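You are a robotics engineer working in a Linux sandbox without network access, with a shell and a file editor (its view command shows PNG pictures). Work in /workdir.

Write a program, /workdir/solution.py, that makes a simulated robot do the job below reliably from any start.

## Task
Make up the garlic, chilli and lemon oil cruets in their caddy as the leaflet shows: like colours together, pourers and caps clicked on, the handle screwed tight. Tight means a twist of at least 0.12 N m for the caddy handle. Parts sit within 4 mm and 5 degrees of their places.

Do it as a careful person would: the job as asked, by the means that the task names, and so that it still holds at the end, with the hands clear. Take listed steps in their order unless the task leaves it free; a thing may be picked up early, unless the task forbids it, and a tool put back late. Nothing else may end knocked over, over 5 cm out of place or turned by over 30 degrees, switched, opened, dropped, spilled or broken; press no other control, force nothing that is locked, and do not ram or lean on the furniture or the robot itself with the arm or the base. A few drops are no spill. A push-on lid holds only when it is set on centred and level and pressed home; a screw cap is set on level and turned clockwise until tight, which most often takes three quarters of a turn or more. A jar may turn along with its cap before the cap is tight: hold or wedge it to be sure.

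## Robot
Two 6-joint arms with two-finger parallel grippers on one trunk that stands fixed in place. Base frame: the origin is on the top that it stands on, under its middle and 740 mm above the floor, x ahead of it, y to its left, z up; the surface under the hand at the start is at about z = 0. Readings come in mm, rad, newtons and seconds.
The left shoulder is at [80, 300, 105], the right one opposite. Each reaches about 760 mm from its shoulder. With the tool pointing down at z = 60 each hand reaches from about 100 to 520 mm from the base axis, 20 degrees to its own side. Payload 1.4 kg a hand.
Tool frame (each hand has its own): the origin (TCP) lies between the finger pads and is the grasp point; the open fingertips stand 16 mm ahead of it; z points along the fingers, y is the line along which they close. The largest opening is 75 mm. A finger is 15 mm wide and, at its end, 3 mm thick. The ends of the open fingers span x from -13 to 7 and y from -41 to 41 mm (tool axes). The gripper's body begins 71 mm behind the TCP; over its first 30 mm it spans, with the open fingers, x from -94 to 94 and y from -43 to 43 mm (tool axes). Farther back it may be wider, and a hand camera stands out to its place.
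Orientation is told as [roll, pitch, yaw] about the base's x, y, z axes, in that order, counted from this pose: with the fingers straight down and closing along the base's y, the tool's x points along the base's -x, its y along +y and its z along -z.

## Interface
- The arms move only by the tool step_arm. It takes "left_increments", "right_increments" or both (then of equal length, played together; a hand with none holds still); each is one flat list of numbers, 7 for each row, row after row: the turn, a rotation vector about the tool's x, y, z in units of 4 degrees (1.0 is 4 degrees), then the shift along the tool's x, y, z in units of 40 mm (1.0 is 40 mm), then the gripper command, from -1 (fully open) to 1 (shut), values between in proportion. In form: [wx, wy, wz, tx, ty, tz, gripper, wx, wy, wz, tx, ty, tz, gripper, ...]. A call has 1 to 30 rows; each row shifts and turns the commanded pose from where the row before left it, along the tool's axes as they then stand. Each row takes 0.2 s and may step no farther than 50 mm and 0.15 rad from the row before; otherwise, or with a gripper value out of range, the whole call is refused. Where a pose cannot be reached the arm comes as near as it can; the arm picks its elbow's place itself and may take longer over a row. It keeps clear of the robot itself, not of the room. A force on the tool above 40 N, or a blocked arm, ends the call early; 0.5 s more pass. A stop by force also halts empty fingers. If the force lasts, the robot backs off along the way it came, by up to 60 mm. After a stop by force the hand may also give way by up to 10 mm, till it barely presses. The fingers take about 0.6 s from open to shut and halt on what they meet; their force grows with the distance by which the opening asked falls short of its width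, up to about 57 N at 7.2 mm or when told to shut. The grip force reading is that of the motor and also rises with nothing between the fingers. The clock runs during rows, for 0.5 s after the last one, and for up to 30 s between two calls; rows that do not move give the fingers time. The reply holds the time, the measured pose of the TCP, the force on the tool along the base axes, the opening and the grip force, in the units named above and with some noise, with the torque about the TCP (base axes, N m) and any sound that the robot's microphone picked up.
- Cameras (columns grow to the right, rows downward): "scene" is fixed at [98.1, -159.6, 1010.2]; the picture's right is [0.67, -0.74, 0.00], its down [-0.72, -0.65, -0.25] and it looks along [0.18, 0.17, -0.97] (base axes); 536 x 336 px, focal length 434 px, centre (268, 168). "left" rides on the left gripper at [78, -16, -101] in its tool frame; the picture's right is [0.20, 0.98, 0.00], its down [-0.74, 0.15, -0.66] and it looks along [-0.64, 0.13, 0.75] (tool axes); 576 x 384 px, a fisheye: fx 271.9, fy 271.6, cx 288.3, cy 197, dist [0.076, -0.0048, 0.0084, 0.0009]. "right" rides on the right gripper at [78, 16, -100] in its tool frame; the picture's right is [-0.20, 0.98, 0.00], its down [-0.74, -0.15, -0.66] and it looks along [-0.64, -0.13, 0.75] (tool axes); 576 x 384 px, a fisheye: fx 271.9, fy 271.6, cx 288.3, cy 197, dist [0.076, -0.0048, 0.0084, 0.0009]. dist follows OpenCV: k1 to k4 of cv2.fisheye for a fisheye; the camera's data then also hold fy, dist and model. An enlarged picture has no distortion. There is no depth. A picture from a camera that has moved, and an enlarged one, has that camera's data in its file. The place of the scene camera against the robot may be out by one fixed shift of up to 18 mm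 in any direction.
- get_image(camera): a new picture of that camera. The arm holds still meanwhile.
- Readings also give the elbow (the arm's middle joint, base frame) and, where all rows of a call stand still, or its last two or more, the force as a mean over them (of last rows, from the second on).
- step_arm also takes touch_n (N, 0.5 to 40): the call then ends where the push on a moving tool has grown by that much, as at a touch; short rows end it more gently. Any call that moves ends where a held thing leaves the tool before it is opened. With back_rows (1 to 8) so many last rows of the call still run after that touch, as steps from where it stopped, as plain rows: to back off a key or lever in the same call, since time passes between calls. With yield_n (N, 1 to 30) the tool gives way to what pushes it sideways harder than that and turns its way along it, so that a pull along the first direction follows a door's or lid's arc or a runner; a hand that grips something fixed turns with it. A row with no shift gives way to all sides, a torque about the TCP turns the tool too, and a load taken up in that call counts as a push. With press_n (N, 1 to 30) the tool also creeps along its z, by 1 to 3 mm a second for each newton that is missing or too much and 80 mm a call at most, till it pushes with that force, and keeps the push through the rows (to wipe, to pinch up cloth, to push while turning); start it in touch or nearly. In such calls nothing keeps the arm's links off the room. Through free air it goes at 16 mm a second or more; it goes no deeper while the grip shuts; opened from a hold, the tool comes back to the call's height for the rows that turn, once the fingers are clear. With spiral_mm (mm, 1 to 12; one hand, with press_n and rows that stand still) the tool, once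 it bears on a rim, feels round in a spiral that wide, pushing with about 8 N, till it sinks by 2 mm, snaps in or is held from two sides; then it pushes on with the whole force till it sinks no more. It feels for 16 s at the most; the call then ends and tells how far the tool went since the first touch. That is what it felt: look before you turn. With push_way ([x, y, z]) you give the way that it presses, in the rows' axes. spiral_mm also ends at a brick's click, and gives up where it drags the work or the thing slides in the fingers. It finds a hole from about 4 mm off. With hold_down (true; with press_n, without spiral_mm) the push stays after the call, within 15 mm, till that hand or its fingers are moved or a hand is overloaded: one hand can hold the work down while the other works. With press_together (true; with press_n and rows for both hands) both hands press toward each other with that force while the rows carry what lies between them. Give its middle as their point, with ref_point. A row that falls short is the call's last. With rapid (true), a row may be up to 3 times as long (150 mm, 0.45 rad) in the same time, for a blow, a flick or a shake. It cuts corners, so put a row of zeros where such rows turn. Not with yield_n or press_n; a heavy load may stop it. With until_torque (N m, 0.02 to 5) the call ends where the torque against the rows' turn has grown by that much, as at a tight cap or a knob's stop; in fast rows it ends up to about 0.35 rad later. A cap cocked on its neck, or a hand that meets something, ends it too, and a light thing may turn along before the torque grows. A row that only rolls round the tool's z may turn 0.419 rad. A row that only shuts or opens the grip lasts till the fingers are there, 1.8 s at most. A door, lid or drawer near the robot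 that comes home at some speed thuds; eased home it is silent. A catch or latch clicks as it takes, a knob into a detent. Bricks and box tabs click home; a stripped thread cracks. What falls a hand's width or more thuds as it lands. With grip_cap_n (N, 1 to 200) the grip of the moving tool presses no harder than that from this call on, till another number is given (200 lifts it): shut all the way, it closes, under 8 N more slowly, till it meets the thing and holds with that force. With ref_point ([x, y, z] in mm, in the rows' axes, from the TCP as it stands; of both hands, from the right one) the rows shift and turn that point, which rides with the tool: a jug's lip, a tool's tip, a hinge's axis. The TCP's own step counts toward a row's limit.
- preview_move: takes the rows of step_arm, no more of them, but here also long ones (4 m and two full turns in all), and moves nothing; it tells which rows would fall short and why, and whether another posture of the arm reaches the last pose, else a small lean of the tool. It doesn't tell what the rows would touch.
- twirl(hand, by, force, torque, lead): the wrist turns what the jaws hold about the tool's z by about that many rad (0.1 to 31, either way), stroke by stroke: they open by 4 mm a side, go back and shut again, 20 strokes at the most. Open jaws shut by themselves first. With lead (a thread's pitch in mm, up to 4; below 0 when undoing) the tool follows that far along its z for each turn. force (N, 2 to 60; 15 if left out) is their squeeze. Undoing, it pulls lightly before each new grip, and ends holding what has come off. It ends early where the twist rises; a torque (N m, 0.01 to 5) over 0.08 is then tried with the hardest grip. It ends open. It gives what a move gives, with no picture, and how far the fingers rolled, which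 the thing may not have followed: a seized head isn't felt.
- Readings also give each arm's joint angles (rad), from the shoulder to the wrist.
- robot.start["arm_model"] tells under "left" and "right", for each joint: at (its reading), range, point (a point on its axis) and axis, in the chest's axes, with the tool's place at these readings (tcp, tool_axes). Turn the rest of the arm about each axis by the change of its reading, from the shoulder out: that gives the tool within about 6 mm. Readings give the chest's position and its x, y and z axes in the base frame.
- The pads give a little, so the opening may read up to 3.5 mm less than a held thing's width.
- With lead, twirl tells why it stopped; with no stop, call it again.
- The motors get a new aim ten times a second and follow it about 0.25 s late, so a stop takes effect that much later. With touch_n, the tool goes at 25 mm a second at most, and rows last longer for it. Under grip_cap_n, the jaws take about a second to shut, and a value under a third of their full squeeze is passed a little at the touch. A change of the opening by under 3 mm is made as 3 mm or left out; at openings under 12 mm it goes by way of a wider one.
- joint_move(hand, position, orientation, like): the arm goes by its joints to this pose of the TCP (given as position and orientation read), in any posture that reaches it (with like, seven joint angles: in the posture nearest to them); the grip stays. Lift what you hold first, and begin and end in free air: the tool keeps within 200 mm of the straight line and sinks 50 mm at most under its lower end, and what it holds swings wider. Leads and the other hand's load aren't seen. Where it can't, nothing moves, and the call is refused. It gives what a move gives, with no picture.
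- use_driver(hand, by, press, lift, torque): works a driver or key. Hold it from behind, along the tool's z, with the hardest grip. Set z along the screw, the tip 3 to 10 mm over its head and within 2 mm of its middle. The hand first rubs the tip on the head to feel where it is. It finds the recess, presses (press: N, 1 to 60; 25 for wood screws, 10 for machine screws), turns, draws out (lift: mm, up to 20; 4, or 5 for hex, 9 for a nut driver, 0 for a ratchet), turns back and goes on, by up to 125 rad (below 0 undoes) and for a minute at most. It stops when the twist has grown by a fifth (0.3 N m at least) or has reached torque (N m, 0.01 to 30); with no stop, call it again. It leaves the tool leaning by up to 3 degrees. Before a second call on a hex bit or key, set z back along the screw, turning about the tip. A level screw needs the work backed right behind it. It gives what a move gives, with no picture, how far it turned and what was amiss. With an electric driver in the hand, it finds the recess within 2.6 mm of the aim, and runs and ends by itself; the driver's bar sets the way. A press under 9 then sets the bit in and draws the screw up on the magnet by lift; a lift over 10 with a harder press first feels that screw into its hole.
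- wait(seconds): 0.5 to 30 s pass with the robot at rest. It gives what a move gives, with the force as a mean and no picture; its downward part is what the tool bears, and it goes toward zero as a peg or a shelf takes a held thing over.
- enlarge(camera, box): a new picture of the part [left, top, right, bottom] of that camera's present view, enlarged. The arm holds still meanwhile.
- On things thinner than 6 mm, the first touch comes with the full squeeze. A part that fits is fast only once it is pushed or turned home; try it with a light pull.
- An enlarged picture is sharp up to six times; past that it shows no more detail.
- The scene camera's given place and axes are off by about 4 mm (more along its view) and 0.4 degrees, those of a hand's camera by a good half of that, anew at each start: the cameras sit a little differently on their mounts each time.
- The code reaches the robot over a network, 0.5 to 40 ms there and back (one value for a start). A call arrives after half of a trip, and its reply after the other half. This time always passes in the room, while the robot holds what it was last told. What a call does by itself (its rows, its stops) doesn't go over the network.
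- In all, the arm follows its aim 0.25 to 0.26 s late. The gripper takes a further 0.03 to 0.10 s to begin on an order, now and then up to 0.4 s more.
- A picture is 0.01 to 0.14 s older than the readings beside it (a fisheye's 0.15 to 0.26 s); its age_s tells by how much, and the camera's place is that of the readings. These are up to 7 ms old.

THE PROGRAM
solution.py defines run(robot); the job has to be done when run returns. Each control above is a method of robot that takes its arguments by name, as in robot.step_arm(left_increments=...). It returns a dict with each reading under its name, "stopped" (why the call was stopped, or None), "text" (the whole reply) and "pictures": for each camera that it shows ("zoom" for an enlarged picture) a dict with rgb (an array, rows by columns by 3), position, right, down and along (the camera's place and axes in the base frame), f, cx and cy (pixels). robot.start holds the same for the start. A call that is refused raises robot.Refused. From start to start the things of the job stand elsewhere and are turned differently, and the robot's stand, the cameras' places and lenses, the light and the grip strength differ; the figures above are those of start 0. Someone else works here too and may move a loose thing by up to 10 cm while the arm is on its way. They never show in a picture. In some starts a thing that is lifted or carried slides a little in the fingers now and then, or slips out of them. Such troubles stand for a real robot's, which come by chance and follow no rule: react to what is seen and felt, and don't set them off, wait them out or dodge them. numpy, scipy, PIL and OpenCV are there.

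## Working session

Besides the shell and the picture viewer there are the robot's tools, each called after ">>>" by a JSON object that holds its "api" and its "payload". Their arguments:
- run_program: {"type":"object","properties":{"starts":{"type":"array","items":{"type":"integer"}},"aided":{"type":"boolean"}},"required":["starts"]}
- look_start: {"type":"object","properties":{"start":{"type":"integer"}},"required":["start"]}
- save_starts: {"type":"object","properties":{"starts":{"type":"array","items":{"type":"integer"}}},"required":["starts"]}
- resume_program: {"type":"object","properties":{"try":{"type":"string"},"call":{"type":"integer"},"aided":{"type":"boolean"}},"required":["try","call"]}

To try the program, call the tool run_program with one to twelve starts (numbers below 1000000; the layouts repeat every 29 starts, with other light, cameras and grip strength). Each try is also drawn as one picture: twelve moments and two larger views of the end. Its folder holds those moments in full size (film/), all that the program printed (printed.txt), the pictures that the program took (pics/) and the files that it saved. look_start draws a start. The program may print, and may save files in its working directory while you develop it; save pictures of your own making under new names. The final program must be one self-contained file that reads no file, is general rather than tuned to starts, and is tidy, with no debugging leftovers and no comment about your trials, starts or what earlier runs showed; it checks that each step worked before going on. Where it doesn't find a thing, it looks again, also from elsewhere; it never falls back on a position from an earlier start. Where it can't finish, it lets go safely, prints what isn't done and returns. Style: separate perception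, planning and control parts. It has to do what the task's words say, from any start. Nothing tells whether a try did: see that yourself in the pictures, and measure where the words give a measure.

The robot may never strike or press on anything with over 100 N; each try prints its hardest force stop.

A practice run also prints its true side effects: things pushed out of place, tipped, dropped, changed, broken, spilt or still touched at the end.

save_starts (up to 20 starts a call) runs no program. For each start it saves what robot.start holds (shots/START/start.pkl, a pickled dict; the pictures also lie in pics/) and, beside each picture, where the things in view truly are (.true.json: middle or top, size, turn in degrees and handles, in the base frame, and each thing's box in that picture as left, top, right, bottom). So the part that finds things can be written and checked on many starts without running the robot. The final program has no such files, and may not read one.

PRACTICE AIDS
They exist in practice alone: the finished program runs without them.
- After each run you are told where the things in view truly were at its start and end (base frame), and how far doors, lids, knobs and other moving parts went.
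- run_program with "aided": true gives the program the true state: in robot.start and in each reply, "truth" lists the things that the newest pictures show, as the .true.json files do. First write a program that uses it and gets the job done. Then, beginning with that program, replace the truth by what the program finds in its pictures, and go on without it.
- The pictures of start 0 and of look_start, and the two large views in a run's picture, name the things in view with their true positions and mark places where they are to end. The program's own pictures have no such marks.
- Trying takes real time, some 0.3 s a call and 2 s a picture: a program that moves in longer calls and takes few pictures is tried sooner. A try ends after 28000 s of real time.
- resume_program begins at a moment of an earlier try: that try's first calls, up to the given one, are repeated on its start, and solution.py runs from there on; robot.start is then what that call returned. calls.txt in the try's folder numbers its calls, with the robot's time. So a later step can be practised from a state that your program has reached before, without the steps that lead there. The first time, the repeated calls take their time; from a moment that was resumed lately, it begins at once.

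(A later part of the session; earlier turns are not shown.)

```bash
cd /workdir && cat src/a_model.py src/b_see.py
```

```text
"""Makes up three oil cruets in their caddy, in the order of the leaflet.

The program has five parts: models of the robot and of the parts, perception,
planning, control, and the job itself. Lengths are in mm, angles in rad, and a
pose is a 4 x 4 matrix in the base frame unless its name says otherwise.
"""
import itertools
import math
import re
from collections import Counter, namedtuple
from contextlib import contextmanager, suppress

import cv2
import numpy as np
from scipy.spatial import ConvexHull

# ======================================================================
# Models: geometry
# ======================================================================

DEG = math.pi / 180
UP = np.array([0.0, 0.0, 1.0])
TOOL_DOWN = np.diag([-1.0, 1.0, -1.0])


def norm(v):
    return float(np.linalg.norm(v))


def unit(v):
    return v / (np.linalg.norm(v, axis=-1, keepdims=True) + 1e-12)


def ramp(x, low, high):
    return np.clip((x - low) / (high - low), 0, 1)


def wrap(angle):
    return (angle + math.pi) % (2 * math.pi) - math.pi


def level(heading):
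    """The level unit vector with this heading."""
    return np.array([math.cos(heading), math.sin(heading), 0.0])


def heading_of(v):
    return math.atan2(v[1], v[0])


def rot(vector):
    return cv2.Rodrigues(np.array(vector, float))[0]


def rot_vector(matrix):
    skew = (matrix - matrix.T)[[2, 0, 1], [1, 2, 0]] / 2
    cos = (np.trace(matrix) - 1) / 2
    if cos < -0.9:
        return cv2.Rodrigues(np.ascontiguousarray(matrix))[0].ravel()
    return unit(skew) * math.atan2(norm(skew), cos)


def rot_onto(a, b):
    """The least rotation that takes direction a to direction b."""
    axis = np.cross(a, b)
    if norm(axis) < 1e-9:
        axis = np.cross(a, [0.6, 0.8, 0.0])
    return rot(unit(axis) * math.atan2(norm(np.cross(a, b)), np.dot(a, b)))


def pose(position=(0, 0, 0), rotation=None):
    out = np.eye(4)
    out[:3, 3] = position
    if rotation is not None:
        out[:3, :3] = rotation
    return out


def inverse(p):
    return pose(-p[:3, :3].T @ p[:3, 3], p[:3, :3].T)


def apply(p, points):
    return np.asarray(points, float) @ p[:3, :3].T + p[:3, 3]


def shifted(p, shift):
    return pose(p[:3, 3] + shift, p[:3, :3])


def turned(p, vector, about):
    """The pose p turned by a rotation vector about a point."""
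    r = rot(vector)
    return pose(about - r @ about, r) @ p


def motion(twist):
    """The small motion with this shift (first three) and turn (last three)."""
    return pose(twist[:3], rot(twist[3:]))


def twist_of(p):
    return np.r_[p[:3, 3], rot_vector(p[:3, :3])]


def adjoint(p):
    """Takes twists from the frame p to the frame that p is given in."""
    out = np.zeros((6, 6))
    out[:3, :3] = out[3:, 3:] = p[:3, :3]
    out[:3, 3:] = np.cross(p[:3, 3], p[:3, :3].T).T
    return out


def lean_of(p):
    """How far the z axis of a pose is from upright."""
    return math.acos(np.clip(p[2, 2], -1, 1))


def between(a, b, share):
    turn = rot_vector(a[:3, :3].T @ b[:3, :3])
    return pose(a[:3, 3] + share * (b[:3, 3] - a[:3, 3]), a[:3, :3] @ rot(share * turn))


def steps_in(a, b, shift, turn):
    """How many steps of this shift and turn lie between two poses."""
    change = twist_of(inverse(a) @ b)
    return max(norm(change[:3]) / shift, norm(change[3:]) / turn)


def spun_like(model, p):
    """The pose p, turned about its z axis to be as near as can be to the model pose."""
    return pose(p[:3, 3], rot_onto(model[:3, 2], p[:3, 2]) @ model[:3, :3])


def tool_rotation(heading, tilt):
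    """Fingers down with the camera behind, then tilted forward to the heading."""
    return rot(UP * heading) @ rot([0, -tilt, 0]) @ TOOL_DOWN


# ======================================================================
# Models: the robot
# ======================================================================

SIDES = ("left", "right")
MOVING_JOINTS = [0, 1, 3, 4, 5, 6]
MAX_OPENING = 75.0
FINGERTIP = 16.0

# The two edges of a finger that its camera sees against the background, from
# the tip back: x, distance outward from the pad's face, z (tool axes).
FINGER_BACK = np.array([(-5.6, 0.3, 16), (-18.6, 0.27, 1.6), (-39.5, 1.7, -21.6),
                        (-56, 2.84, -39.6)])
FINGER_FRONT = np.array([(5.4, 2.94, 14.9), (5.55, 7.65, -11.9), (5.7, 12.4, -23.7),
                         (5.7, 18.8, -39)])


def other_side(side):
    return SIDES[side == SIDES[0]]


def read_pose(reading, side):
    """The tool's pose as a reading gives it."""
    roll, pitch, yaw = np.eye(3) * reading[side + "_orientation"]
    return pose(reading[side + "_position"], rot(yaw) @ rot(pitch) @ rot(roll) @ TOOL_DOWN)


class Kinematics:
    """An arm as its motors reckon it: a base turn, three pitch joints, a side tilt, a roll."""

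    SHOULDER_OUT, UPPER_ARM, FOREARM, WRIST_DROP = 20.0, 264.0, np.array([245.0, 0, 60.0]), 74.0
    WRIST_IN_TOOL = np.array([-44.0, 0.0, -166.3])
    LINK_KG = (1.2, 0.9, 0.6, 1.0)
    STIFFNESS = np.array([80, 80, 80, 10, 10, 10]) * 1000.0

    def __init__(self, start, side):
        model = start["arm_model"][side]
        self.limits = np.array(model["range"])[MOVING_JOINTS]
        self.base = np.array([*model["point"][0][:2], start["chest position"][2]])
        self.hand = math.copysign(1, model["axis"][0][2])

    def chain(self, q):
        """The tool's pose, a point on each joint's axis, and these axes."""
        frame = rot(UP * self.hand * q[0])
        across = frame[:, 1]
        shoulder = self.base + self.SHOULDER_OUT * frame[:, 0]
        elbow = shoulder + frame @ rot([0, q[1], 0]) @ (self.UPPER_ARM * UP)
        pitch = elbow + frame @ rot([0, q[1] + q[2] - math.pi / 2, 0]) @ self.FOREARM
        frame = frame @ rot([0, q[1] + q[2] + q[3] - math.pi, 0])
        wrist = pitch - self.WRIST_DROP * frame[:, 2]
        side_axis = -self.hand * frame[:, 0]
        frame = rot(side_axis * (q[4] - math.pi / 2)) @ frame
        roll_axis = -self.hand * frame[:, 2]
        frame = rot(roll_axis * q[5]) @ frame @ TOOL_DOWN
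        tool = pose(wrist - frame @ self.WRIST_IN_TOOL, frame)
        points = np.array([self.base, shoulder, elbow, pitch, wrist, wrist])
        axes = np.array([self.hand * UP, across, across, across, side_axis, roll_axis])
        return tool, points, axes

    def solve(self, tool):
        """Joint angles for a tool pose, whatever their limits; None beyond the arm's length."""
        wrist = apply(tool, self.WRIST_IN_TOOL) - self.base
        turn = heading_of(wrist)
        m = rot(-UP * turn) @ tool[:3, :3] @ TOOL_DOWN
        pitch = math.atan2(m[0, 2], m[2, 2])
        out = math.hypot(*wrist[:2]) - self.SHOULDER_OUT + self.WRIST_DROP * math.sin(pitch)
        high = wrist[2] + self.WRIST_DROP * math.cos(pitch)
        span, upper, fore = math.hypot(out, high), self.UPPER_ARM, norm(self.FOREARM)
        bend = (span ** 2 - upper ** 2 - fore ** 2) / (2 * upper * fore)
        if abs(bend) >= 1:
            return None
        bend = math.acos(bend)
        shoulder = math.atan2(out, high) - math.atan2(
            fore * math.sin(bend), upper + fore * math.cos(bend))
        elbow = bend + math.atan2(self.FOREARM[2], self.FOREARM[0])
        return np.array([self.hand * turn, shoulder, elbow, pitch + math.pi - shoulder - elbow,
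                         math.pi / 2 + self.hand * math.asin(np.clip(m[1, 2], -1, 1)),
                         -self.hand * math.atan2(m[1, 0], m[1, 1])])

    def joint_twists(self, q):
        """The twist (base frame) that each joint gives the tool, as columns."""
        _, points, axes = self.chain(q)
        return np.vstack([np.cross(points, axes).T, axes.T])

    def aim_for(self, tool, force, point):
        """The pose to command so that the soft arm stands at tool and pushes so at a point."""
        q = self.solve(tool)
        torques = self.joint_twists(q).T @ np.r_[force, np.cross(point, force)]
        return self.chain(q + torques / self.STIFFNESS)[0]

    def weight_torques(self, q):
        """Roughly what the arm's own weight loads each joint with, in N m."""
        tool, points, axes = self.chain(q)
        middles = [*(points[1:4] + points[2:5]) / 2, apply(tool, [-35, 0, -100])]
        torques = np.zeros(6)
        for middle, kg, joints in zip(middles, self.LINK_KG, (2, 3, 4, 6)):
            arm = middle - points[:joints]
            torques[:joints] += 0.00981 * kg * (
                arm[:, 0] * axes[:joints, 1] - arm[:, 1] * axes[:joints, 0])
        return torques


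# ======================================================================
# Models: the parts
# ======================================================================

PLAIN, WHITE, RED, YELLOW, OWN = range(5)
COLOURS = {WHITE: "white", RED: "red", YELLOW: "yellow"}
TRAY_FLOOR, TRAY_RIM = 4.0, 10.0
TRAY_HALF = np.array([115.0, 120.0])
STAND_ROW = 70.0
CRUET_TRAY_RADIUS = 152.0
CADDY_FLOOR = 14.0
RING_SPREAD = 52.0
STUD_TOP = 26.0


class Lathe:
    """A surface of revolution about an upright axis.

    profile: (radius, height) corners, going outward, up, then inward.
    tint: its colour, one for all faces or one for each.
    creases: the corners that show as an edge even where both faces are seen.
    trust: how much its edges count in a fit.
    """

    def __init__(self, profile, tint=PLAIN, creases=(), trust=1.0, opaque=True, at=(0, 0, 0)):
        self.profile = np.array(profile, float)
        self.tints = np.broadcast_to(tint, len(profile) - 1)
        self.creases, self.trust, self.opaque = creases, trust, opaque
        self.at = np.array(at, float)


def ring_place(colour):
    """The middle of a ring's floor in the caddy's frame."""
    return RING_SPREAD * level(120 * DEG * (colour - WHITE)) + CADDY_FLOOR * UP


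RING = [(29, 0), (31.5, 0), (31.5, 15.3), (30.8, 16), (27.5, 16), (26.8, 15.3), (26.8, 0), (29, 0)]
# The first lathe of a part is its head: the piece that is easiest to pick out.
SHAPES = {
    "caddy": [
        Lathe([(0, 2), (88, 2), (88, 12), (86, 14), (0, 14)], trust=0.4),
        Lathe([(0, 14), (3, 14), (3, 25), (2, STUD_TOP), (0, STUD_TOP)]),
        *[Lathe(RING, colour, at=ring_place(colour)) for colour in COLOURS]],
    "cruet": [
        Lathe([(26, 55), (26, 40), (26.2, 40), (26.2, 70), (26, 70), (26, 55)],
              (PLAIN, OWN, OWN, OWN, PLAIN), creases=(2, 3)),
        Lathe([(0, 0), (24, 0), (26, 2), (26, 39), (25.9, 39)], trust=0.3, opaque=False),
        Lathe([(26, 74), (19, 92), (19, 100), (22, 100), (22, 103), (19, 103), (19, 114),
               (18, 115), (0, 115)], trust=0.3, opaque=False)],
    "infuser": [
        Lathe([(0, 85), (18, 85), (18, 88), (12.5, 88), (12.5, 98), (11.5, 99), (0, 99)],
              OWN, creases=(2, 4)),
        Lathe([(0, 0), (10, 0), *[(14, z) for z in (5, 7.5, 26, 28, 45, 47, 64, 66, 85)], (0, 85)],
              creases=range(3, 10), trust=0.25)],
    "pourer": [
        Lathe([(0, 0), (23.5, 0), (23.5, 29), (21.5, 31), (0, 31)], OWN, creases=(2,)),
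        Lathe([(7, 31), (7, 41.7), (4, 41.7), (4, 57), (3, 58), (0, 58)], trust=0.5)],
    "cap": [
        Lathe([(0, 19), (4.5, 19), (4.5, 0), (8, 0), (8, 19.2), (5.2, 22), (0, 22)], OWN)],
    "handle": [
        Lathe([(0, 190), (7, 190), (14, 196), (14, 214), (10, 220), (0, 220)]),
        Lathe([(0, 0), (9, 0), (9, 24), (4, 30), (4, 190)], creases=(2,))],
    "infuser stand": [
        Lathe([(0, 0), (20, 0), (20, 21.5), (16, 21.5), (16, 1), (0, 1)], creases=(2,))],
    "handle stand": [
        Lathe([(0, 0), (13, 0), (13, 20), (10, 20), (10, 1), (0, 1)], creases=(2,))],
    "tray": [],
    "ring": [Lathe(RING, OWN)],
}

# The room that each kind of thing takes up, as cylinders: radius, foot, top.
BULK = {
    "caddy": [(88, 0, 14), (84, 14, 30)],
    "cruet": [(26, 0, 80), (22.5, 80, 115)],
    "infuser": [(14, 0, 85), (18, 85, 88), (12.5, 88, 99)],
    "pourer": [(23.5, 0, 31), (7, 31, 42), (4, 42, 58)],
    "cap": [(8, 0, 22)],
    "handle": [(9, 0, 30), (4, 30, 190), (14, 190, 220)],
    "infuser stand": [(20, 0, 21.5)],
    "handle stand": [(13, 0, 20)],
    "tray": [(0, 0, TRAY_RIM)],
}

# How a part is handled: the width it is gripped by, the lowest that a fingertip
# may come on it, what it sits on and how high on that, how far above its seat it
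# comes clear and how far above it the fit gets close, the hardest push on it, the
# lean from which it rights itself, and the heights about its seat worth a look.
Handling = namedtuple("Handling", "width lowest support seat clear entry push rights sight")
HANDLING = {
    "cruet": Handling(52, 51, "caddy", CADDY_FLOOR, 16, 16, 0, 10 * DEG, (0, 16)),
    "infuser": Handling(25, 90.5, "cruet", 30, 85, 85, 0, 0, (0, 85)),
    "pourer": Handling(47, 8, "cruet", 103.7, 26, 14.5, 30, 14 * DEG, (-65, 0)),
    "cap": Handling(16, 5, "pourer", 42, 16, 16, 24, 16 * DEG, (-42, 0)),
    "handle": Handling(28, 194, "caddy", CADDY_FLOOR, 16, 12, 0, 0, (0, 55)),
}
THREAD_LENGTH, THREAD_PITCH = 4.0, 1.0
TIGHT_TWIST = 0.22

# Other places by which a fallen part can be held, only to lay it down elsewhere:
# how high on it, and how wide it is there.
OTHER_HOLDS = {"cruet": [(55, 52), (25, 52)], "infuser": [(55, 28), (30, 28)],
               "pourer": [(15, 47)], "cap": [(10, 16)], "handle": [(140, 8), (170, 8), (90, 8)]}
# The slope of a part's axis when it lies on its side.
LYING_SLOPE = {"cruet": 0, "infuser": 4 / 85, "pourer": 0, "cap": 0, "handle": 5 / 196}


def height_of(kind):
    return BULK[kind][-1][2]


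def width_of(kind):
    return 2 * max(radius for radius, _, _ in BULK[kind])


def head_of(kind):
    """The middle of a part's head, in its own frame."""
    heights = SHAPES[kind][0].profile[:, 1]
    return UP * (heights.min() + heights.max()) / 2


def lowest_of(kind, where):
    """The height of the lowest point of a part with this pose."""
    return min(where[2, 3] + z * where[2, 2] - radius * math.hypot(*where[2, :2])
               for radius, *ends in BULK[kind] for z in ends)


def set_on(kind, where, floor):
    """A part's pose, raised or lowered till the part touches a top of this height."""
    return shifted(where, UP * (floor - lowest_of(kind, where)))


def leaning_pose(kind, under, heading, lean):
    """A part that touches a top, its middle over the point under, leaning toward the heading."""
    rotation = rot(UP * heading) @ rot([0, lean, 0])
    return set_on(kind, pose(under - rotation[:, 2] * height_of(kind) / 2, rotation), under[2])


def lying_pose(kind, under, heading):
    return leaning_pose(kind, under, heading, math.pi / 2 - LYING_SLOPE[kind])


def end_for_end(kind, where):
    """A part's pose, turned over about its middle."""
    return where @ pose(UP * height_of(kind), rot([math.pi, 0, 0]))


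def directions(count, only_level):
    """(heading, lean) pairs, as dense as if so many were spread evenly over the sphere."""
    if only_level:
        return [(heading, math.pi / 2) for heading in np.arange(0, 2 * math.pi, 3 / count ** 0.5)]
    index = np.arange(count)
< truncated lines 393-477 >
...hould show
# ======================================================================

# Points on edges in a thing's frame, with the edge's direction, the way out of
# the thing (zero at a crease), the colour inside and the weight of each.
Outline = namedtuple("Outline", "points along outward tints trust")


def subset(outline, chosen):
    return Outline(*(field[chosen] for field in outline))


def joined(outlines):
    return Outline(*(np.concatenate(fields) for fields in zip(*outlines)))


def lathe_outline(lathe, eye, spacing):
    """The rims and sides of a lathe as seen from eye, hidden or not."""
    eye = eye - lathe.at
    reach, bearing = math.hypot(*eye[:2]) + 1e-9, heading_of(eye)
    corners = lathe.profile
    runs = np.diff(corners, axis=0)
    normals = unit(runs[:, ::-1] * [1, -1])
    rows = [np.zeros((0, 9))]

    def add(angles, place, along, outward, tints):
        columns = np.broadcast_arrays(angles, *place, *along, *outward, tints)
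        rows.append(np.column_stack(columns))

    for i in range(1, len(corners) - 1):
        radius, height = corners[i]
        count = max(12, int(2 * math.pi * radius / spacing))
        angles = np.arange(count) * 2 * math.pi / count
        before, after = (n[0] * (reach * np.cos(angles) - radius) + n[1] * (eye[2] - height) > 0
                         for n in normals[i - 1:i + 1])
        tints = np.where(before, lathe.tints[i - 1], lathe.tints[i])
        if runs[i - 1] @ normals[i] > 0:
            rim = before != after
            add(angles[rim], corners[i], (1, 0, 0), normals[i - 1] + normals[i], tints[rim])
        if i in lathe.creases:
            add(angles[before & after], corners[i], (1, 0, 0), (0, 0), tints[before & after])
    for corner, run, normal, tint in zip(corners, runs, normals, lathe.tints):
        if normal[0] < 0.2 or norm(run) < 2.5:
            continue
        cos = (corner[0] - normal[1] * (eye[2] - corner[1]) / normal[0]) / reach
        if abs(cos) < 1:
            count = max(1, int(norm(run) / spacing))
            places = corner + (np.arange(count)[:, None] + 0.5) / count * run
            for angle in (-math.acos(cos), math.acos(cos)):
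                add(angle, places.T, (0, *unit(run)), normal, tint)
    angle, radius, height, a_round, a_out, a_up, o_out, o_up, tints = np.vstack(rows).T
    out = np.column_stack([np.cos(angle + bearing), np.sin(angle + bearing), 0 * angle])

    def vectors(outward, upward):
        return out * outward[:, None] + UP * upward[:, None]

    return Outline(vectors(radius, height) + lathe.at,
                   vectors(a_out, a_up) + np.cross(UP, out) * a_round[:, None],
                   vectors(o_out, o_up), tints.astype(int), np.full(len(angle), lathe.trust))


def lathe_hides(lathe, eye, points, skin):
    """Which of the points lie behind the lathe by more than skin, seen from eye."""
    rays = points - eye
    far = np.linalg.norm(rays, axis=1)[:, None]
    (x, y, z), (dx, dy, dz) = eye - lathe.at, (rays / far).T[:, :, None]
    (r0, z0), (r1, z1) = lathe.profile[:-1].T, lathe.profile[1:].T
    flat = z0 == z1
    slope = (r1 - r0) / np.where(flat, 1, z1 - z0)
    wide = r0 + slope * (z - z0)
    a = dx ** 2 + dy ** 2 - (slope * dz) ** 2 + 1e-12
    b = x * dx + y * dy - wide * slope * dz
    square = b ** 2 - a * (x ** 2 + y ** 2 - wide ** 2)
    t = (z0 - z) / (dz + 1e-12)
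    across = np.hypot(x + t * dx, y + t * dy)
    hit = flat & (t > 0) & (t < far - skin) & ((across - r0) * (across - r1) < 0)
    for sign in (-1, 1):
        t = (sign * np.sqrt(np.abs(square)) - b) / a
        hit |= ((square > 0) & (t > 0) & (t < far - skin)
                & ((z + t * dz - z0) * (z + t * dz - z1) < 0))
    return hit.any(axis=1)


def block_hides(planes, eye, points, swell):
    """Which points lie behind a convex block, given by its faces and swollen by so much."""
    start = planes[:, :3] @ eye + planes[:, 3] - swell
    rate = (points - eye) @ planes[:, :3].T
    t = -start / (rate + 1e-12)
    enter = np.where(rate < 0, t, 0).max(axis=1)
    return enter < np.minimum(np.where(rate >= 0, t, 1).min(axis=1), 1)


FINGER_BLOCK = ConvexHull(np.vstack([
    FINGER_BACK, FINGER_FRONT,
    [(5.6, 0, 16), (5.6, 0, -60), (5.6, 27, -60), (-75, 0, -60), (-75, 20, -60)]])).equations
PALM_BLOCK = ConvexHull(list(itertools.product((-90, 12), (-64, 64), (-59, -82)))).equations


def gripper_hides(opening, eye, points, swell=0.6):
    """Which points the gripper hides from its own camera; all in the tool's frame."""
    hidden = block_hides(PALM_BLOCK, eye, points, swell)
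    for mirror in ([1, 1, 1], [1, -1, 1]):
        shift = np.array([0, opening / 2, 0])
        hidden |= block_hides(FINGER_BLOCK, eye * mirror - shift, points * mirror - shift, swell)
    return hidden


def straight_outline(a, b, outward, spacing, trust=1.0):
    """The outline of a straight edge from a to b."""
    count = int(norm(b - a) / spacing) + 1
    return Outline(a + (np.arange(count)[:, None] + 0.5) / count * (b - a),
                   np.tile(unit(b - a), (count, 1)), np.tile(outward, (count, 1)),
                   np.full(count, PLAIN), np.full(count, trust))


def finger_outline(opening):
    """The outline of both fingers in the tool's frame."""
    pieces = []
    for edge, outward in ((FINGER_BACK, (-1, -1, 1)), (FINGER_FRONT, (0, 1, 0))):
        for mirror in np.array([(1, 1, 1), (1, -1, 1)]):
            corners = (edge + [0, opening / 2, 0]) * mirror
            pieces += [straight_outline(a, b, outward * mirror, 1.5)
                       for a, b in zip(corners[:-1], corners[1:])]
    return joined(pieces)


def tray_outline():
    """The straight parts of the outer edge of the tray's rim."""
    pieces = []
    for outward in map(level, np.arange(4) * math.pi / 2):
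        middle = outward * [*TRAY_HALF - 0.3, 0] + UP * (TRAY_RIM - 1.2)
        half = np.cross(UP, outward) * [*TRAY_HALF - 16, 0]
        pieces.append(straight_outline(middle - half, middle + half, outward, 4, 0.03))
    return joined(pieces)


def own_outline(kind, colour, eye, spacing, pieces=None):
    """The outline that a thing, or its first few pieces, shows to an eye in its frame."""
    if kind == "tray":
        return tray_outline()
    outline = joined([lathe_outline(lathe, eye, spacing) for lathe in SHAPES[kind][:pieces]])
    outline.tints[outline.tints == OWN] = colour
    return subset(outline, ~thing_hides(kind, eye, outline.points, 1.5))


def coloured_faces(kind):
    """Points spread over the coloured faces of a thing, with their normals and shares of area."""
    lathe, rows = SHAPES[kind][0], []
    for corner, run, tint in zip(lathe.profile, np.diff(lathe.profile, axis=0), lathe.tints):
        for share, angle in itertools.product((0.3, 0.7), np.arange(0, 360, 15) * DEG):
            (radius, height), (out, up) = corner + share * run, unit(run[::-1] * [1, -1])
            rows.append((*radius * level(angle) + UP * height, *out * level(angle) + UP * up,
                         (tint == OWN) * radius * norm(run)))
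    rows = np.array(rows)
    return rows[:, :3], rows[:, 3:6], rows[:, 6] / rows[:, 6].sum()


def thing_hides(kind, eye, points, skin):
    hidden = np.zeros(len(points), bool)
    for lathe in SHAPES[kind]:
        if lathe.opaque:
            hidden |= lathe_hides(lathe, eye, points, skin)
    return hidden


# ======================================================================
# Perception: matching an outline to a picture
# ======================================================================

# A thing's pose in the camera's frame, what the picture tells about a twist of
# that pose (information matrix and vector), how well its edges and colours
# matched, and the square of how many sigmas it lies from where it was expected.
Fit = namedtuple("Fit", "pose information pull matched tinted surprise")
INDEPENDENT_EDGES = 24


def edge_pixels(picture, seen_pose, outline):
    """Pixels of an outline, its outward normals there, and the pixels' rates of motion."""
    points = apply(seen_pose, outline.points)
    rates = picture.pixel_rates(points) @ seen_pose[:3, :3]
    along, outward = (np.einsum("nij,nj->ni", rates, v) for v in (outline.along, outline.outward))
    normals = unit(along[:, ::-1] * [1, -1])
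    normals[(normals * outward).sum(axis=1) < 0] *= -1
    return picture.project(points), normals, rates


def pixels_per_mm(picture, seen_pose, outline):
    middle = apply(seen_pose, outline.points.mean(axis=0))
    return norm(picture.pixel_rates(middle[None])) / math.sqrt(2)


def shift_scores(picture, seen_pose, outline, shifts, step):
    """How well the outline's edges and colours match after each shift (camera frame)."""
    scale = pixels_per_mm(picture, seen_pose, outline)
    tints, ways = picture.maps(max(1.0, 0.55 * step * scale))
    _, normals, _ = edge_pixels(picture, seen_pose, outline)
    uv = picture.project(apply(seen_pose, outline.points) + shifts[:, None])
    weights = outline.trust * picture.holds(uv)
    doubled = np.column_stack([normals[:, 0] ** 2 - normals[:, 1] ** 2, 2 * normals.prod(axis=1)])
    edges = ((sample(ways, uv) * doubled).sum(axis=2) * weights).sum(axis=1) / outline.trust.sum()
    tinted = np.flatnonzero(outline.tints)
    if len(tinted) < 4:
        return edges
    inset = normals[tinted] * max(1.5, 1.7 * scale) * outline.outward[tinted].any(axis=1)[:, None]
    inside, outside = (sample(tints, uv[:, tinted] + way)[:, np.arange(len(tinted)),
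                                                          outline.tints[tinted]]
                       for way in (-inset, 2 * inset))
    colour = ((inside - 0.4 * outside) * weights[:, tinted]).mean(axis=1)
    return 0.6 * edges + 0.5 * colour


def edge_candidates(picture, uv, normals, outline, reach, inset):
    """Edges along each normal: their distances, their merits, and the colour inside them."""
    offsets = np.arange(-reach - inset, reach + inset + 0.1, 0.5)
    places = uv[:, None] + offsets[:, None] * normals[:, None]
    beside = (normals[:, ::-1] * [1, -1])[:, None]
    values = sum(sample(picture.image, places + k * beside) for k in (-1.2, 0, 1.2)) / 3
    tint = sample(picture.maps(0.7)[0], places)[np.arange(len(uv)), :, outline.tints]
    pad = int(2 * inset)
    slope = np.linalg.norm(values[:, 2:] - values[:, :-2], axis=2)
    low, mid, high = (slope[:, pad - 1 + k:len(offsets) - pad - 1 + k] for k in (-1, 0, 1))
    distances = offsets[pad:-pad] + 0.25 * np.clip(
        (low - high) / (low - 2 * mid + high - 1e-9), -2, 2)
    merits = ((mid >= low) & (mid > high)) * mid ** 2 / (mid ** 2 + 7.0 ** 2)
    inside, outside = tint[:, :-2 * pad], tint[:, 2 * pad:]
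    vivid = ((outline.tints > WHITE) & outline.outward.any(axis=1))[:, None]
    merits *= np.where(vivid, (0.15 + 0.85 * inside) * (1 - 0.6 * outside), 1)
    return distances, merits, inside


def fit_outline(picture, seen_pose, outline, spread, start, slack_mm):
    """Draws an outline onto the picture's edges.

    spread is the covariance of a twist of seen_pose. The search begins at the
    pose start and looks slack_mm to either side of each edge. A seventh unknown
    takes up a swelling or shrinking of the whole outline by blur or glare.
    """
    scale = pixels_per_mm(picture, start, outline)
    fine = max(0.55, 0.22 * scale)
    prior = np.zeros((7, 7))
    prior[:6, :6] = np.linalg.inv(spread + np.diag([1e-4] * 3 + [1e-8] * 3))
    prior[6, 6] = 1 / (0.25 ** 2 + (0.05 * scale) ** 2)
    worth = outline.trust * min(1, INDEPENDENT_EDGES / outline.trust.sum()) / fine ** 2
    state = np.r_[twist_of(inverse(seen_pose) @ start), 0.0]
    for stage in (1.0, 0.6, 0.3):
        reach = math.ceil(max(3 * fine, stage * slack_mm * scale))
        uv, normals, rates = edge_pixels(picture, seen_pose @ motion(state[:6]), outline)
        distances, merits, inside = edge_candidates(
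            picture, uv, normals, outline, reach, max(2, round(0.8 * scale)))
        push = np.einsum("ni,nij->nj", normals, rates)
        jacobian = np.column_stack([push, np.cross(outline.points, push),
                                    outline.outward.any(axis=1)])
        origin, rows = np.r_[state[:6], 0.0], np.arange(len(uv))
        for width in np.geomspace(max(0.6 * reach, fine), max(0.25 * reach, fine), 6):
            misses = distances - (jacobian @ (state - origin))[:, None]
            weights = merits / (1 + (misses / width) ** 2) ** 2
            best = weights.argmax(axis=1)
            weights = weights[rows, best] * worth
            information = jacobian.T @ (jacobian * weights[:, None])
            pull = jacobian.T @ (weights * distances[rows, best]) + information @ origin
            state = np.linalg.solve(information + prior, pull)
    near = np.exp(-0.5 * (misses[rows, best] / (1.3 * fine)) ** 2)
    matched = np.average(near * ramp(merits[rows, best], 0.03, 0.3), weights=outline.trust)
    tinted = [inside[rows, best][outline.tints == colour].mean() / (0.5 if colour == WHITE else 1)
              for colour in COLOURS if (outline.tints == colour).sum() >= 6]
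    swell = information[:6, 6] / (information[6, 6] + prior[6, 6])
    return Fit(seen_pose @ motion(state[:6]),
               information[:6, :6] - np.outer(swell, information[6, :6]),
               pull[:6] - swell * pull[6], matched, min(tinted, default=1.0),
               state[:6] @ prior[:6, :6] @ state[:6])


def likely_starts(picture, seen_pose, outline, spread):
    """The shifts of seen_pose, within its spread, that match best.

    Also tells how coarse they are and how widely they were sought, in mm.
    """
    middle = outline.points.mean(axis=0)
    carry = seen_pose[:3, :3] @ adjoint(pose(-middle))[:3]
    variances, axes = np.linalg.eigh(carry @ spread @ carry.T)
    sigmas = np.sqrt(np.maximum(variances, 1e-6))
    scale = pixels_per_mm(picture, seen_pose, outline)
    rates = picture.pixel_rates(apply(seen_pose, outline.points[::4])) @ axes
    seen_sigmas = sigmas * np.sqrt((rates ** 2).sum(axis=1).mean(axis=0)) / scale
    if seen_sigmas.max() < 0.6:
        return [seen_pose], 1.8, seen_sigmas.max()
    step = max(0.8, 1 / scale)
    while np.prod(2 * np.round(3 * seen_sigmas / step) + 1) > 2500:
        step *= 1.2
    counts = np.round(3 * seen_sigmas / step).astype(int)
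    cells = np.array(list(itertools.product(*(np.arange(-n, n + 1) for n in counts))))
    grid = cells * step / seen_sigmas
    shifts = (grid * sigmas) @ axes.T
    sparse = subset(outline, slice(None, None, 1 + len(outline.points) // 150))
    scores = shift_scores(picture, seen_pose, sparse, shifts, step) - 0.01 * (grid ** 2).sum(axis=1)
    starts, least = [], scores.max() - 0.2
    while len(starts) < 4 and scores.max() > least:
        best = scores.argmax()
        starts.append(shifted(seen_pose, shifts[best]))
        scores[np.linalg.norm(cells - cells[best], axis=1) * step < 2 + 2 * step] = -math.inf
    return starts, 1.5 + step, seen_sigmas.max()
```

```bash
cd /workdir && sed -n 385,393p src/a_model.py; sed -n 1,90p src/b_see.py; cat src/c_belief.py
```

```text
    return where @ pose(UP * height_of(kind), rot([math.pi, 0, 0]))


def directions(count, only_level):
    """(heading, lean) pairs, as dense as if so many were spread evenly over the sphere."""
    if only_level:
        return [(heading, math.pi / 2) for heading in np.arange(0, 2 * math.pi, 3 / count ** 0.5)]
    index = np.arange(count)
    return zip(index * math.pi * (3 - math.sqrt(5)), np.arccos(1 - 2 * (index + 0.5) / count))


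# ======================================================================
# Perception: pictures
# ======================================================================

WOOD_CHROMA = np.array([0.36, 0.59])


def sample(image, uv):
    """The image's values at these (column, row) places; uv has three axes."""
    uv = uv.astype(np.float32)
    values = cv2.remap(image, uv[..., 0], uv[..., 1], cv2.INTER_LINEAR,
                       borderMode=cv2.BORDER_REPLICATE)
    return values.reshape(*uv.shape[:2], -1)


def chroma(image):
    """Log red over green, log green over blue, and log brightness."""
    log = np.log(image + 6)
    return np.dstack([log[..., 0] - log[..., 1], log[..., 1] - log[..., 2], log[..., 1]])


def wood_colour(rgb):
    """The chroma of the table top, which fills most of the upper half of a hand's view."""
    values = chroma(rgb[10:190, 20:-20].astype(np.float32)).reshape(-1, 3)
    near = np.linalg.norm(values[:, :2] - WOOD_CHROMA, axis=1) < 0.25
    return np.median(values[near], axis=0) if near.sum() > 2000 else np.r_[WOOD_CHROMA, 4.4]


class Picture:
    """One picture with its lens, and the maps of colour and edge direction drawn from it."""

    def __init__(self, data, wood):
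        self.image = cv2.GaussianBlur(data["rgb"].astype(np.float32), (0, 0), 0.7)
        self.size = np.array(data["rgb"].shape[1::-1])
        self.focal = np.array([data["f"], data.get("fy", data["f"])])
        self.centre = np.array([data["cx"], data["cy"]]) - 0.5
        self.fisheye = np.array(data["dist"]) if data.get("model") == "fisheye" else None
        axes = np.array([data["right"], data["down"], data["along"]]).T
        self.given_pose = pose(data["position"], rot(cv2.Rodrigues(axes)[0]))
        self.wood = wood
        self._maps = {}

    def project(self, points):
        """Pixels of points given in the camera's frame."""
        xy, z = points[..., :2], points[..., 2:]
        if self.fisheye is None:
            return xy / np.maximum(z, 1e-3) * self.focal + self.centre
        radius = np.hypot(xy[..., :1], xy[..., 1:]) + 1e-9
        angle = np.minimum(np.arctan2(radius, z), 1.5)
        bent = angle * np.polyval([*self.fisheye[::-1], 1], angle ** 2)
        return xy * (bent / radius) * self.focal + self.centre

    def pixel_rates(self, points):
        """How the pixel of each point moves with the point: n x 2 x 3."""
        steps = self.project(points[:, None] + 0.05 * np.eye(3)) - self.project(points)[:, None]
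        return steps.transpose(0, 2, 1) / 0.05

    def holds(self, uv, margin=3):
        return np.all((uv > margin) & (uv < self.size - 1 - margin), axis=-1)

    def maps(self, blur):
        """Colour classes (plain, white, red, yellow) and edge direction at about this blur."""
        octave = max(0, round(2 * math.log2(blur / 0.7)))
        if octave not in self._maps:
            blur = 0.7 * 2 ** (octave / 2)
            values = chroma(cv2.GaussianBlur(self.image, (0, 0), 0.6 * blur))
            values -= (self.wood - np.r_[WOOD_CHROMA, 0]).astype(np.float32)
            a, b, light = cv2.split(values)
            tints = np.dstack([np.zeros_like(a),
                               ramp(np.hypot(a, b), 0.52, 0.32) * ramp(light, -0.7, 0.9),
                               ramp(a - 1.3 * b, 0.12, 0.35), ramp(b - 2 * a, 0.15, 0.45)])
            values = cv2.GaussianBlur(values * np.float32([1, 0.7, 0.6]), (0, 0), 0.5 * blur)
            dx, dy = (cv2.Sobel(values, -1, *order) * (blur / 8) for order in ((1, 0), (0, 1)))
            xx, xy, yy = (cv2.GaussianBlur((p * q).sum(axis=2), (0, 0), 0.6 * blur)
                          for p, q in ((dx, dx), (dx, dy), (dy, dy)))
            ways = np.dstack([xx - yy, 2 * xy]) / (xx + yy + 0.025 ** 2)[..., None]
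            self._maps[octave] = tints, ways
        return self._maps[octave]


# ======================================================================
# Perception: the outline that a thing should show
# ======================================================================

# Points on edges in a thing's frame, with the edge's direction, the way out of
# the thing (zero at a crease), the colour inside and the weight of each.
Outline = namedtuple("Outline", "points along outward tints trust")



# ======================================================================
# Perception: what is believed about the arms and the parts
# ======================================================================

class Frame:
    """An uncertain pose in the frame of its parent, or of the base if it has none."""

    size = 6

    def __init__(self, parent=None, local=None):
        self.parent, self.local = parent, np.eye(4) if local is None else local
        self.span = None

    @property
    def pose(self):
        return self.local if self.parent is None else self.parent.pose @ self.local

    @property
    def root(self):
        return self if self.parent is None else self.parent.root

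    def own_rates(self):
        return adjoint(self.pose)

    def correct(self, errors):
        self.local = self.local @ motion(errors)


class Tool(Frame):
    """Where a tool truly is.

    Each joint is off its reading by an offset, a share of its angle, a sag under
    the arm's weight, and a drift that changes as the arm moves. The postures in
    which the arm has been found to get no farther are barred.
    """

    size = 24
    SIGMAS = DEG * np.array([2, 2, 2, 2, 2, 2,
                             0.7, 0.7, 0.7, 0.7, 0.7, 0.7,
                             0, 0.25, 0.9, 0.9, 0.9, 0.9,
                             0.15, 0.2, 0.25, 0.3, 0.3, 0.3])
    DRIFT_ANGLE = 1.0
    REST = np.array([0, 0.2, 1.5, 1.2, math.pi / 2, 0])

    def __init__(self, start, side):
        super().__init__()
        self.side, self.kinematics = side, Kinematics(start, side)
        self.errors, self.barred = np.zeros(self.size), []
        self.opening = start[side + "_width"]
        self.set_reading(read_pose(start, side))
        self.lens = Picture(start["pictures"][side], None)
        self.camera = Frame(self, inverse(self.reading) @ self.lens.given_pose)

    def error_terms(self, q):
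        return np.hstack([np.eye(6), np.diag(q - self.REST),
                          np.diag(self.kinematics.weight_torques(q)), np.eye(6)])

    def set_reading(self, reading):
        self.reading, self.read_joints = reading, self.kinematics.solve(reading)
        self.terms = self.error_terms(self.read_joints)
        self.correct(0)

    def correct(self, errors):
        self.errors = self.errors + errors
        self.joints = self.read_joints + self.terms @ self.errors
        self.local = self.kinematics.chain(self.joints)[0]

    def own_rates(self):
        return self.kinematics.joint_twists(self.joints) @ self.terms

    def joints_to_read(self, joints, rounds=3):
        """What the joints read when they truly stand at these angles."""
        read = joints - (self.joints - self.read_joints)
        for _ in range(rounds):
            read = joints - self.error_terms(read) @ self.errors
        return read

    def pose_to_read(self, tool):
        """What the tool reads when it truly has this pose."""
        joints = self.kinematics.solve(tool)
        return None if joints is None else self.kinematics.chain(self.joints_to_read(joints))[0]


class Part(Frame):
    """A thing on the table.

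    It is known from its first sight on, found while it is not lost, and disturbed
    once it has been lost. It is fast once it has clicked or caught its thread. While
    it is held, grip is its width between the fingers; rested counts how often it has
    been put down on the table.
    """

    def __init__(self, kind, colour=PLAIN):
        super().__init__()
        self.kind, self.colour = kind, colour
        self.name = f"{COLOURS.get(colour, '')} {kind}".strip()
        self.known = self.found = self.disturbed = self.fast = self.seated = False
        self.grip, self.rested = None, 0

    @property
    def middle(self):
        return apply(self.pose, UP * height_of(self.kind) / 2)

    @property
    def top(self):
        """The height that it reaches to, or would on a tray if it is not found."""
        if not self.found:
            return TRAY_FLOOR + height_of(self.kind)
        return self.middle[2] + height_of(self.kind) / 2

    @property
    def located(self):
        """Whether it is found, and so is all that it sits on."""
        return self.found and getattr(self.parent, "located", True)

    @property
    def held(self):
        return isinstance(self.parent, Tool)

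    @property
    def upright(self):
        return lean_of(self.pose) < 25 * DEG


class Belief:
    """A Kalman filter over the errors of both arms, their cameras and all parts."""

    MOUNT_SIGMAS = np.array([2, 2, 3, 0.25 * DEG, 0.25 * DEG, 0.25 * DEG])

    def __init__(self, start):
        self.tools = {side: Tool(start, side) for side in SIDES}
        self.parts = {(kind, colour): Part(kind, colour) for colour in COLOURS
                      for kind in ("cruet", "infuser", "pourer", "cap", "infuser stand")}
        self.parts.update({(kind, PLAIN): Part(kind)
                           for kind in ("caddy", "handle", "handle stand", "tray")})
        self.caddy, self.tray = self.part("caddy"), self.part("tray")
        self.cruet_tray = None
        self.frames = [*self.tools.values(), *(tool.camera for tool in self.tools.values()),
                       *self.parts.values()]
        self.size = 0
        for frame in self.frames:
            frame.span = slice(self.size, self.size + frame.size)
            self.size += frame.size
        self.covariance = np.zeros((self.size, self.size))
        for tool in self.tools.values():
            self.covariance[tool.span, tool.span] = np.diag(tool.SIGMAS ** 2)
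            self.covariance[tool.camera.span, tool.camera.span] = np.diag(self.MOUNT_SIGMAS ** 2)

    def part(self, kind, colour=PLAIN):
        return self.parts.get((kind, colour)) or self.parts.get((kind, PLAIN))

    def found_parts(self):
        return [part for part in self.parts.values() if part.located]

    def held_by(self, tool):
        return next((part for part in self.parts.values() if part.parent is tool), None)

    def seat_of(self, part):
        """What a part belongs on, and the pose it belongs in, in that thing's frame."""
        handling = HANDLING[part.kind]
        place = ring_place(part.colour) if part.kind == "cruet" else UP * handling.seat
        return self.part(handling.support, part.colour), pose(place)

    def seat_pose(self, part):
        support, local = self.seat_of(part)
        return support.pose @ local

    def floor_heights(self, points):
        """The height of the top that a loose thing would rest on at each point."""
        heights = np.zeros(len(points))
        if self.tray.known:
            local = apply(inverse(self.tray.pose), points)
            heights[np.all(np.abs(local[:, :2]) < TRAY_HALF, axis=1)] = TRAY_FLOOR
            heights[np.hypot(*(points - self.cruet_tray)[:, :2].T) < 125] = TRAY_FLOOR
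        return heights

    def rates(self, frame):
        """The twist (base frame) that each error of the belief gives a frame."""
        if frame is None:
            return np.zeros((6, self.size))
        rates = self.rates(frame.parent)
        rates[:, frame.span] += frame.own_rates()
        return rates

    def relation(self, frame, to):
        """A frame's pose in another, and the twist (own frame) that each error gives it there."""
        local = frame.pose if to is None else inverse(to.pose) @ frame.pose
        return local, adjoint(inverse(frame.pose)) @ (self.rates(frame) - self.rates(to))

    def spread(self, rates):
        return rates @ self.covariance @ rates.T

    def doubt_of(self, rates, point, axes=3):
        """The widest sigma, along the first so many axes, of a point that moves at these rates."""
        return math.sqrt(np.linalg.eigvalsh(self.spread(adjoint(pose(-point))[:axes] @ rates)).max())

    def doubt_of_reach(self, tool, joints, part):
        """How far the lasting errors of an arm may put its tool off a part, in a posture."""
        rates = -self.rates(part)
        terms = tool.error_terms(joints)
        terms[:, -6:] = 0
        rates[:, tool.span] += tool.kinematics.joint_twists(joints) @ terms
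        return self.doubt_of(rates, tool.kinematics.chain(joints)[0][:3, 3])

    def doubt_of_fit(self, part):
        """How far, sideways, a part's foot may be from where it is believed over its seat."""
        rates = self.rates(part) - self.rates(self.seat_of(part)[0])
        return self.doubt_of(rates, part.pose[:3, 3], 2)

    def learn(self, rates, information, pull):
        """Takes in a measurement of the twist that these rates give."""
        shared = self.covariance @ rates.T
        gain = shared @ np.linalg.inv(np.eye(len(pull)) + information @ rates @ shared)
        self.covariance -= gain @ information @ shared.T
        self.covariance = (self.covariance + self.covariance.T) / 2
        errors = gain @ pull
        for frame in self.frames:
            frame.correct(errors[frame.span])

    def take_reading(self, side, reading):
        tool = self.tools[side]
        before = tool.read_joints
        tool.set_reading(reading)
        self.let_drift(tool, np.abs(tool.read_joints - before).sum())

    def let_drift(self, tool, angle):
        """The arm's drift changes as it does over so much motion of its joints."""
        keep = math.exp(-angle / tool.DRIFT_ANGLE)
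        drift = slice(tool.span.stop - 6, tool.span.stop)
        self.covariance[drift] *= keep
        self.covariance[:, drift] *= keep
        self.covariance[drift, drift] += np.diag(tool.SIGMAS[-6:] ** 2) * (1 - keep ** 2)
        tool.correct(np.r_[np.zeros(18), (keep - 1) * tool.errors[-6:]])

    def doubt_arm(self, tool):
        """Allows that the arm's errors have been misjudged."""
        self.covariance[tool.span, tool.span] += np.diag((0.15 * tool.SIGMAS) ** 2)

    def put(self, part, parent, local):
        """Forgets where a part was, and takes it to be just here."""
        part.parent, part.local = parent, local
        self.covariance[part.span] = 0
        self.covariance[:, part.span] = 0

    def loosen(self, frame, shift, turn, about=None):
        """Adds doubt (mm, degrees) along the axes of the pose about, or else its own."""
        carry = np.eye(6) if about is None else adjoint(inverse(frame.pose) @ about)
        sigmas = np.r_[np.ones(3) * shift, np.ones(3) * turn * DEG]
        self.covariance[frame.span, frame.span] += carry @ np.diag(sigmas ** 2) @ carry.T

    def attach(self, part, parent):
        """From now on the part moves with this parent."""
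        local, rates = self.relation(part, parent)
        change = np.eye(self.size)
        change[part.span] = rates
        self.covariance = change @ self.covariance @ change.T
        part.parent, part.local = parent, local

    def require(self, part, to, wanted, shift, turn, axes=None):
        """Takes in that the part has the wanted pose in the frame to, give or take so much."""
        local, rates = self.relation(part, to)
        carry = np.eye(6) if axes is None else adjoint(inverse(axes) @ local)
        sigmas = np.r_[np.ones(3) * shift, np.ones(3) * turn * DEG]
        information = carry.T @ np.diag(sigmas ** -2.0) @ carry
        self.learn(rates, information, information @ twist_of(inverse(local) @ wanted))

    def grasp(self, part, tool):
        """The fingers have closed on the part: it lies midway between them and goes with them."""
        pinch = tool.pose @ pose(UP * 8)
        self.loosen(part, (0.3, 3, 0.3), (2, 0.7, 2), pinch)
        self.attach(part, tool)
        axis = part.local[:3, 2]
        nearest = part.local[:3, 3] + axis * (axis @ (UP * 8 - part.local[:3, 3]))
        squared = rot_vector(rot_onto(axis, unit(axis * [1, 0, 1])))
        if abs(axis[1]) > 0.7:
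            nearest = apply(part.local, UP * height_of(part.kind) / 2)
            squared = rot_vector(rot_onto(axis, unit(axis * [0, 1, 0])))
        wanted = shifted(turned(part.local, squared, nearest), nearest * [0, -1, 0])
        self.require(part, tool, wanted, (1e3, 0.25, 1e3), (0.7, 1e3, 0.7), pose(nearest))
        self.let_drift(tool, 0.3)

    def resting_pose(self, part):
        """The pose in which a part would rest on the top under it."""
        under = (part.pose[:3, 3] if part.upright else part.middle) * [1, 1, 0]
        under[2] = self.floor_heights(under[None])[0]
        if part.upright:
            return pose(under)
        return lying_pose(part.kind, under, heading_of(part.pose[:3, 2]))

    def let_go(self, part):
        """The part has been left on the table, where it settles."""
        part.rested += 1
        self.put(part, None, self.resting_pose(part))
        self.loosen(part, (3, 3, 0.5), (0.2, 0.2, 0 if part.upright else 8), pose(part.middle))

    def rest_on_floor(self, part):
        """Takes in that a loose part rests on the top under it, if it nearly does."""
        local, resting = part.pose, self.resting_pose(part)
        if (abs(lowest_of(part.kind, local) - lowest_of(part.kind, resting)) < 4
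                and abs(lean_of(local) - lean_of(resting)) < 10 * DEG
                and not 100 < norm((part.middle - self.cruet_tray)[:2]) < CRUET_TRAY_RADIUS):
            squared = rot_vector(rot_onto(local[:3, 2], resting[:3, 2]))
            wanted = set_on(part.kind, turned(local, squared, part.middle),
                            lowest_of(part.kind, resting))
            self.require(part, None, wanted, (1e3, 1e3, 0.5), (1, 1, 1e3), pose(part.middle))

    def place_trays(self):
        """Places the trays and the stands by the parts that stand on them."""
        for part in self.parts.values():
            if part.kind.endswith("stand"):
                self.put(part, self.part(part.kind.split()[0], part.colour), pose())
                self.attach(part, None)
                part.known = part.found = True
        self.cruet_tray = np.mean([part.middle * [1, 1, 0] for part in self.parts.values()
                                   if part.kind in ("cruet", "handle")], axis=0)
        row = np.array([self.part("infuser", colour).middle for colour in COLOURS])
        pourers = np.mean([self.part("pourer", colour).middle for colour in COLOURS], axis=0)
        back = np.cross(np.linalg.svd(row - row.mean(axis=0))[2][0], UP)
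        heading = heading_of(back * (back @ (row.mean(axis=0) - pourers)))
        middle = row.mean(axis=0) * [1, 1, 0] - STAND_ROW * level(heading)
        anchor = self.part("infuser", RED)
        self.put(self.tray, anchor, inverse(anchor.pose) @ pose(middle, rot(UP * heading)))
        self.attach(self.tray, None)
        self.loosen(self.tray, (1.5, 1.5, 0), (0, 0, 0.7))
        self.tray.known = self.tray.found = True
```

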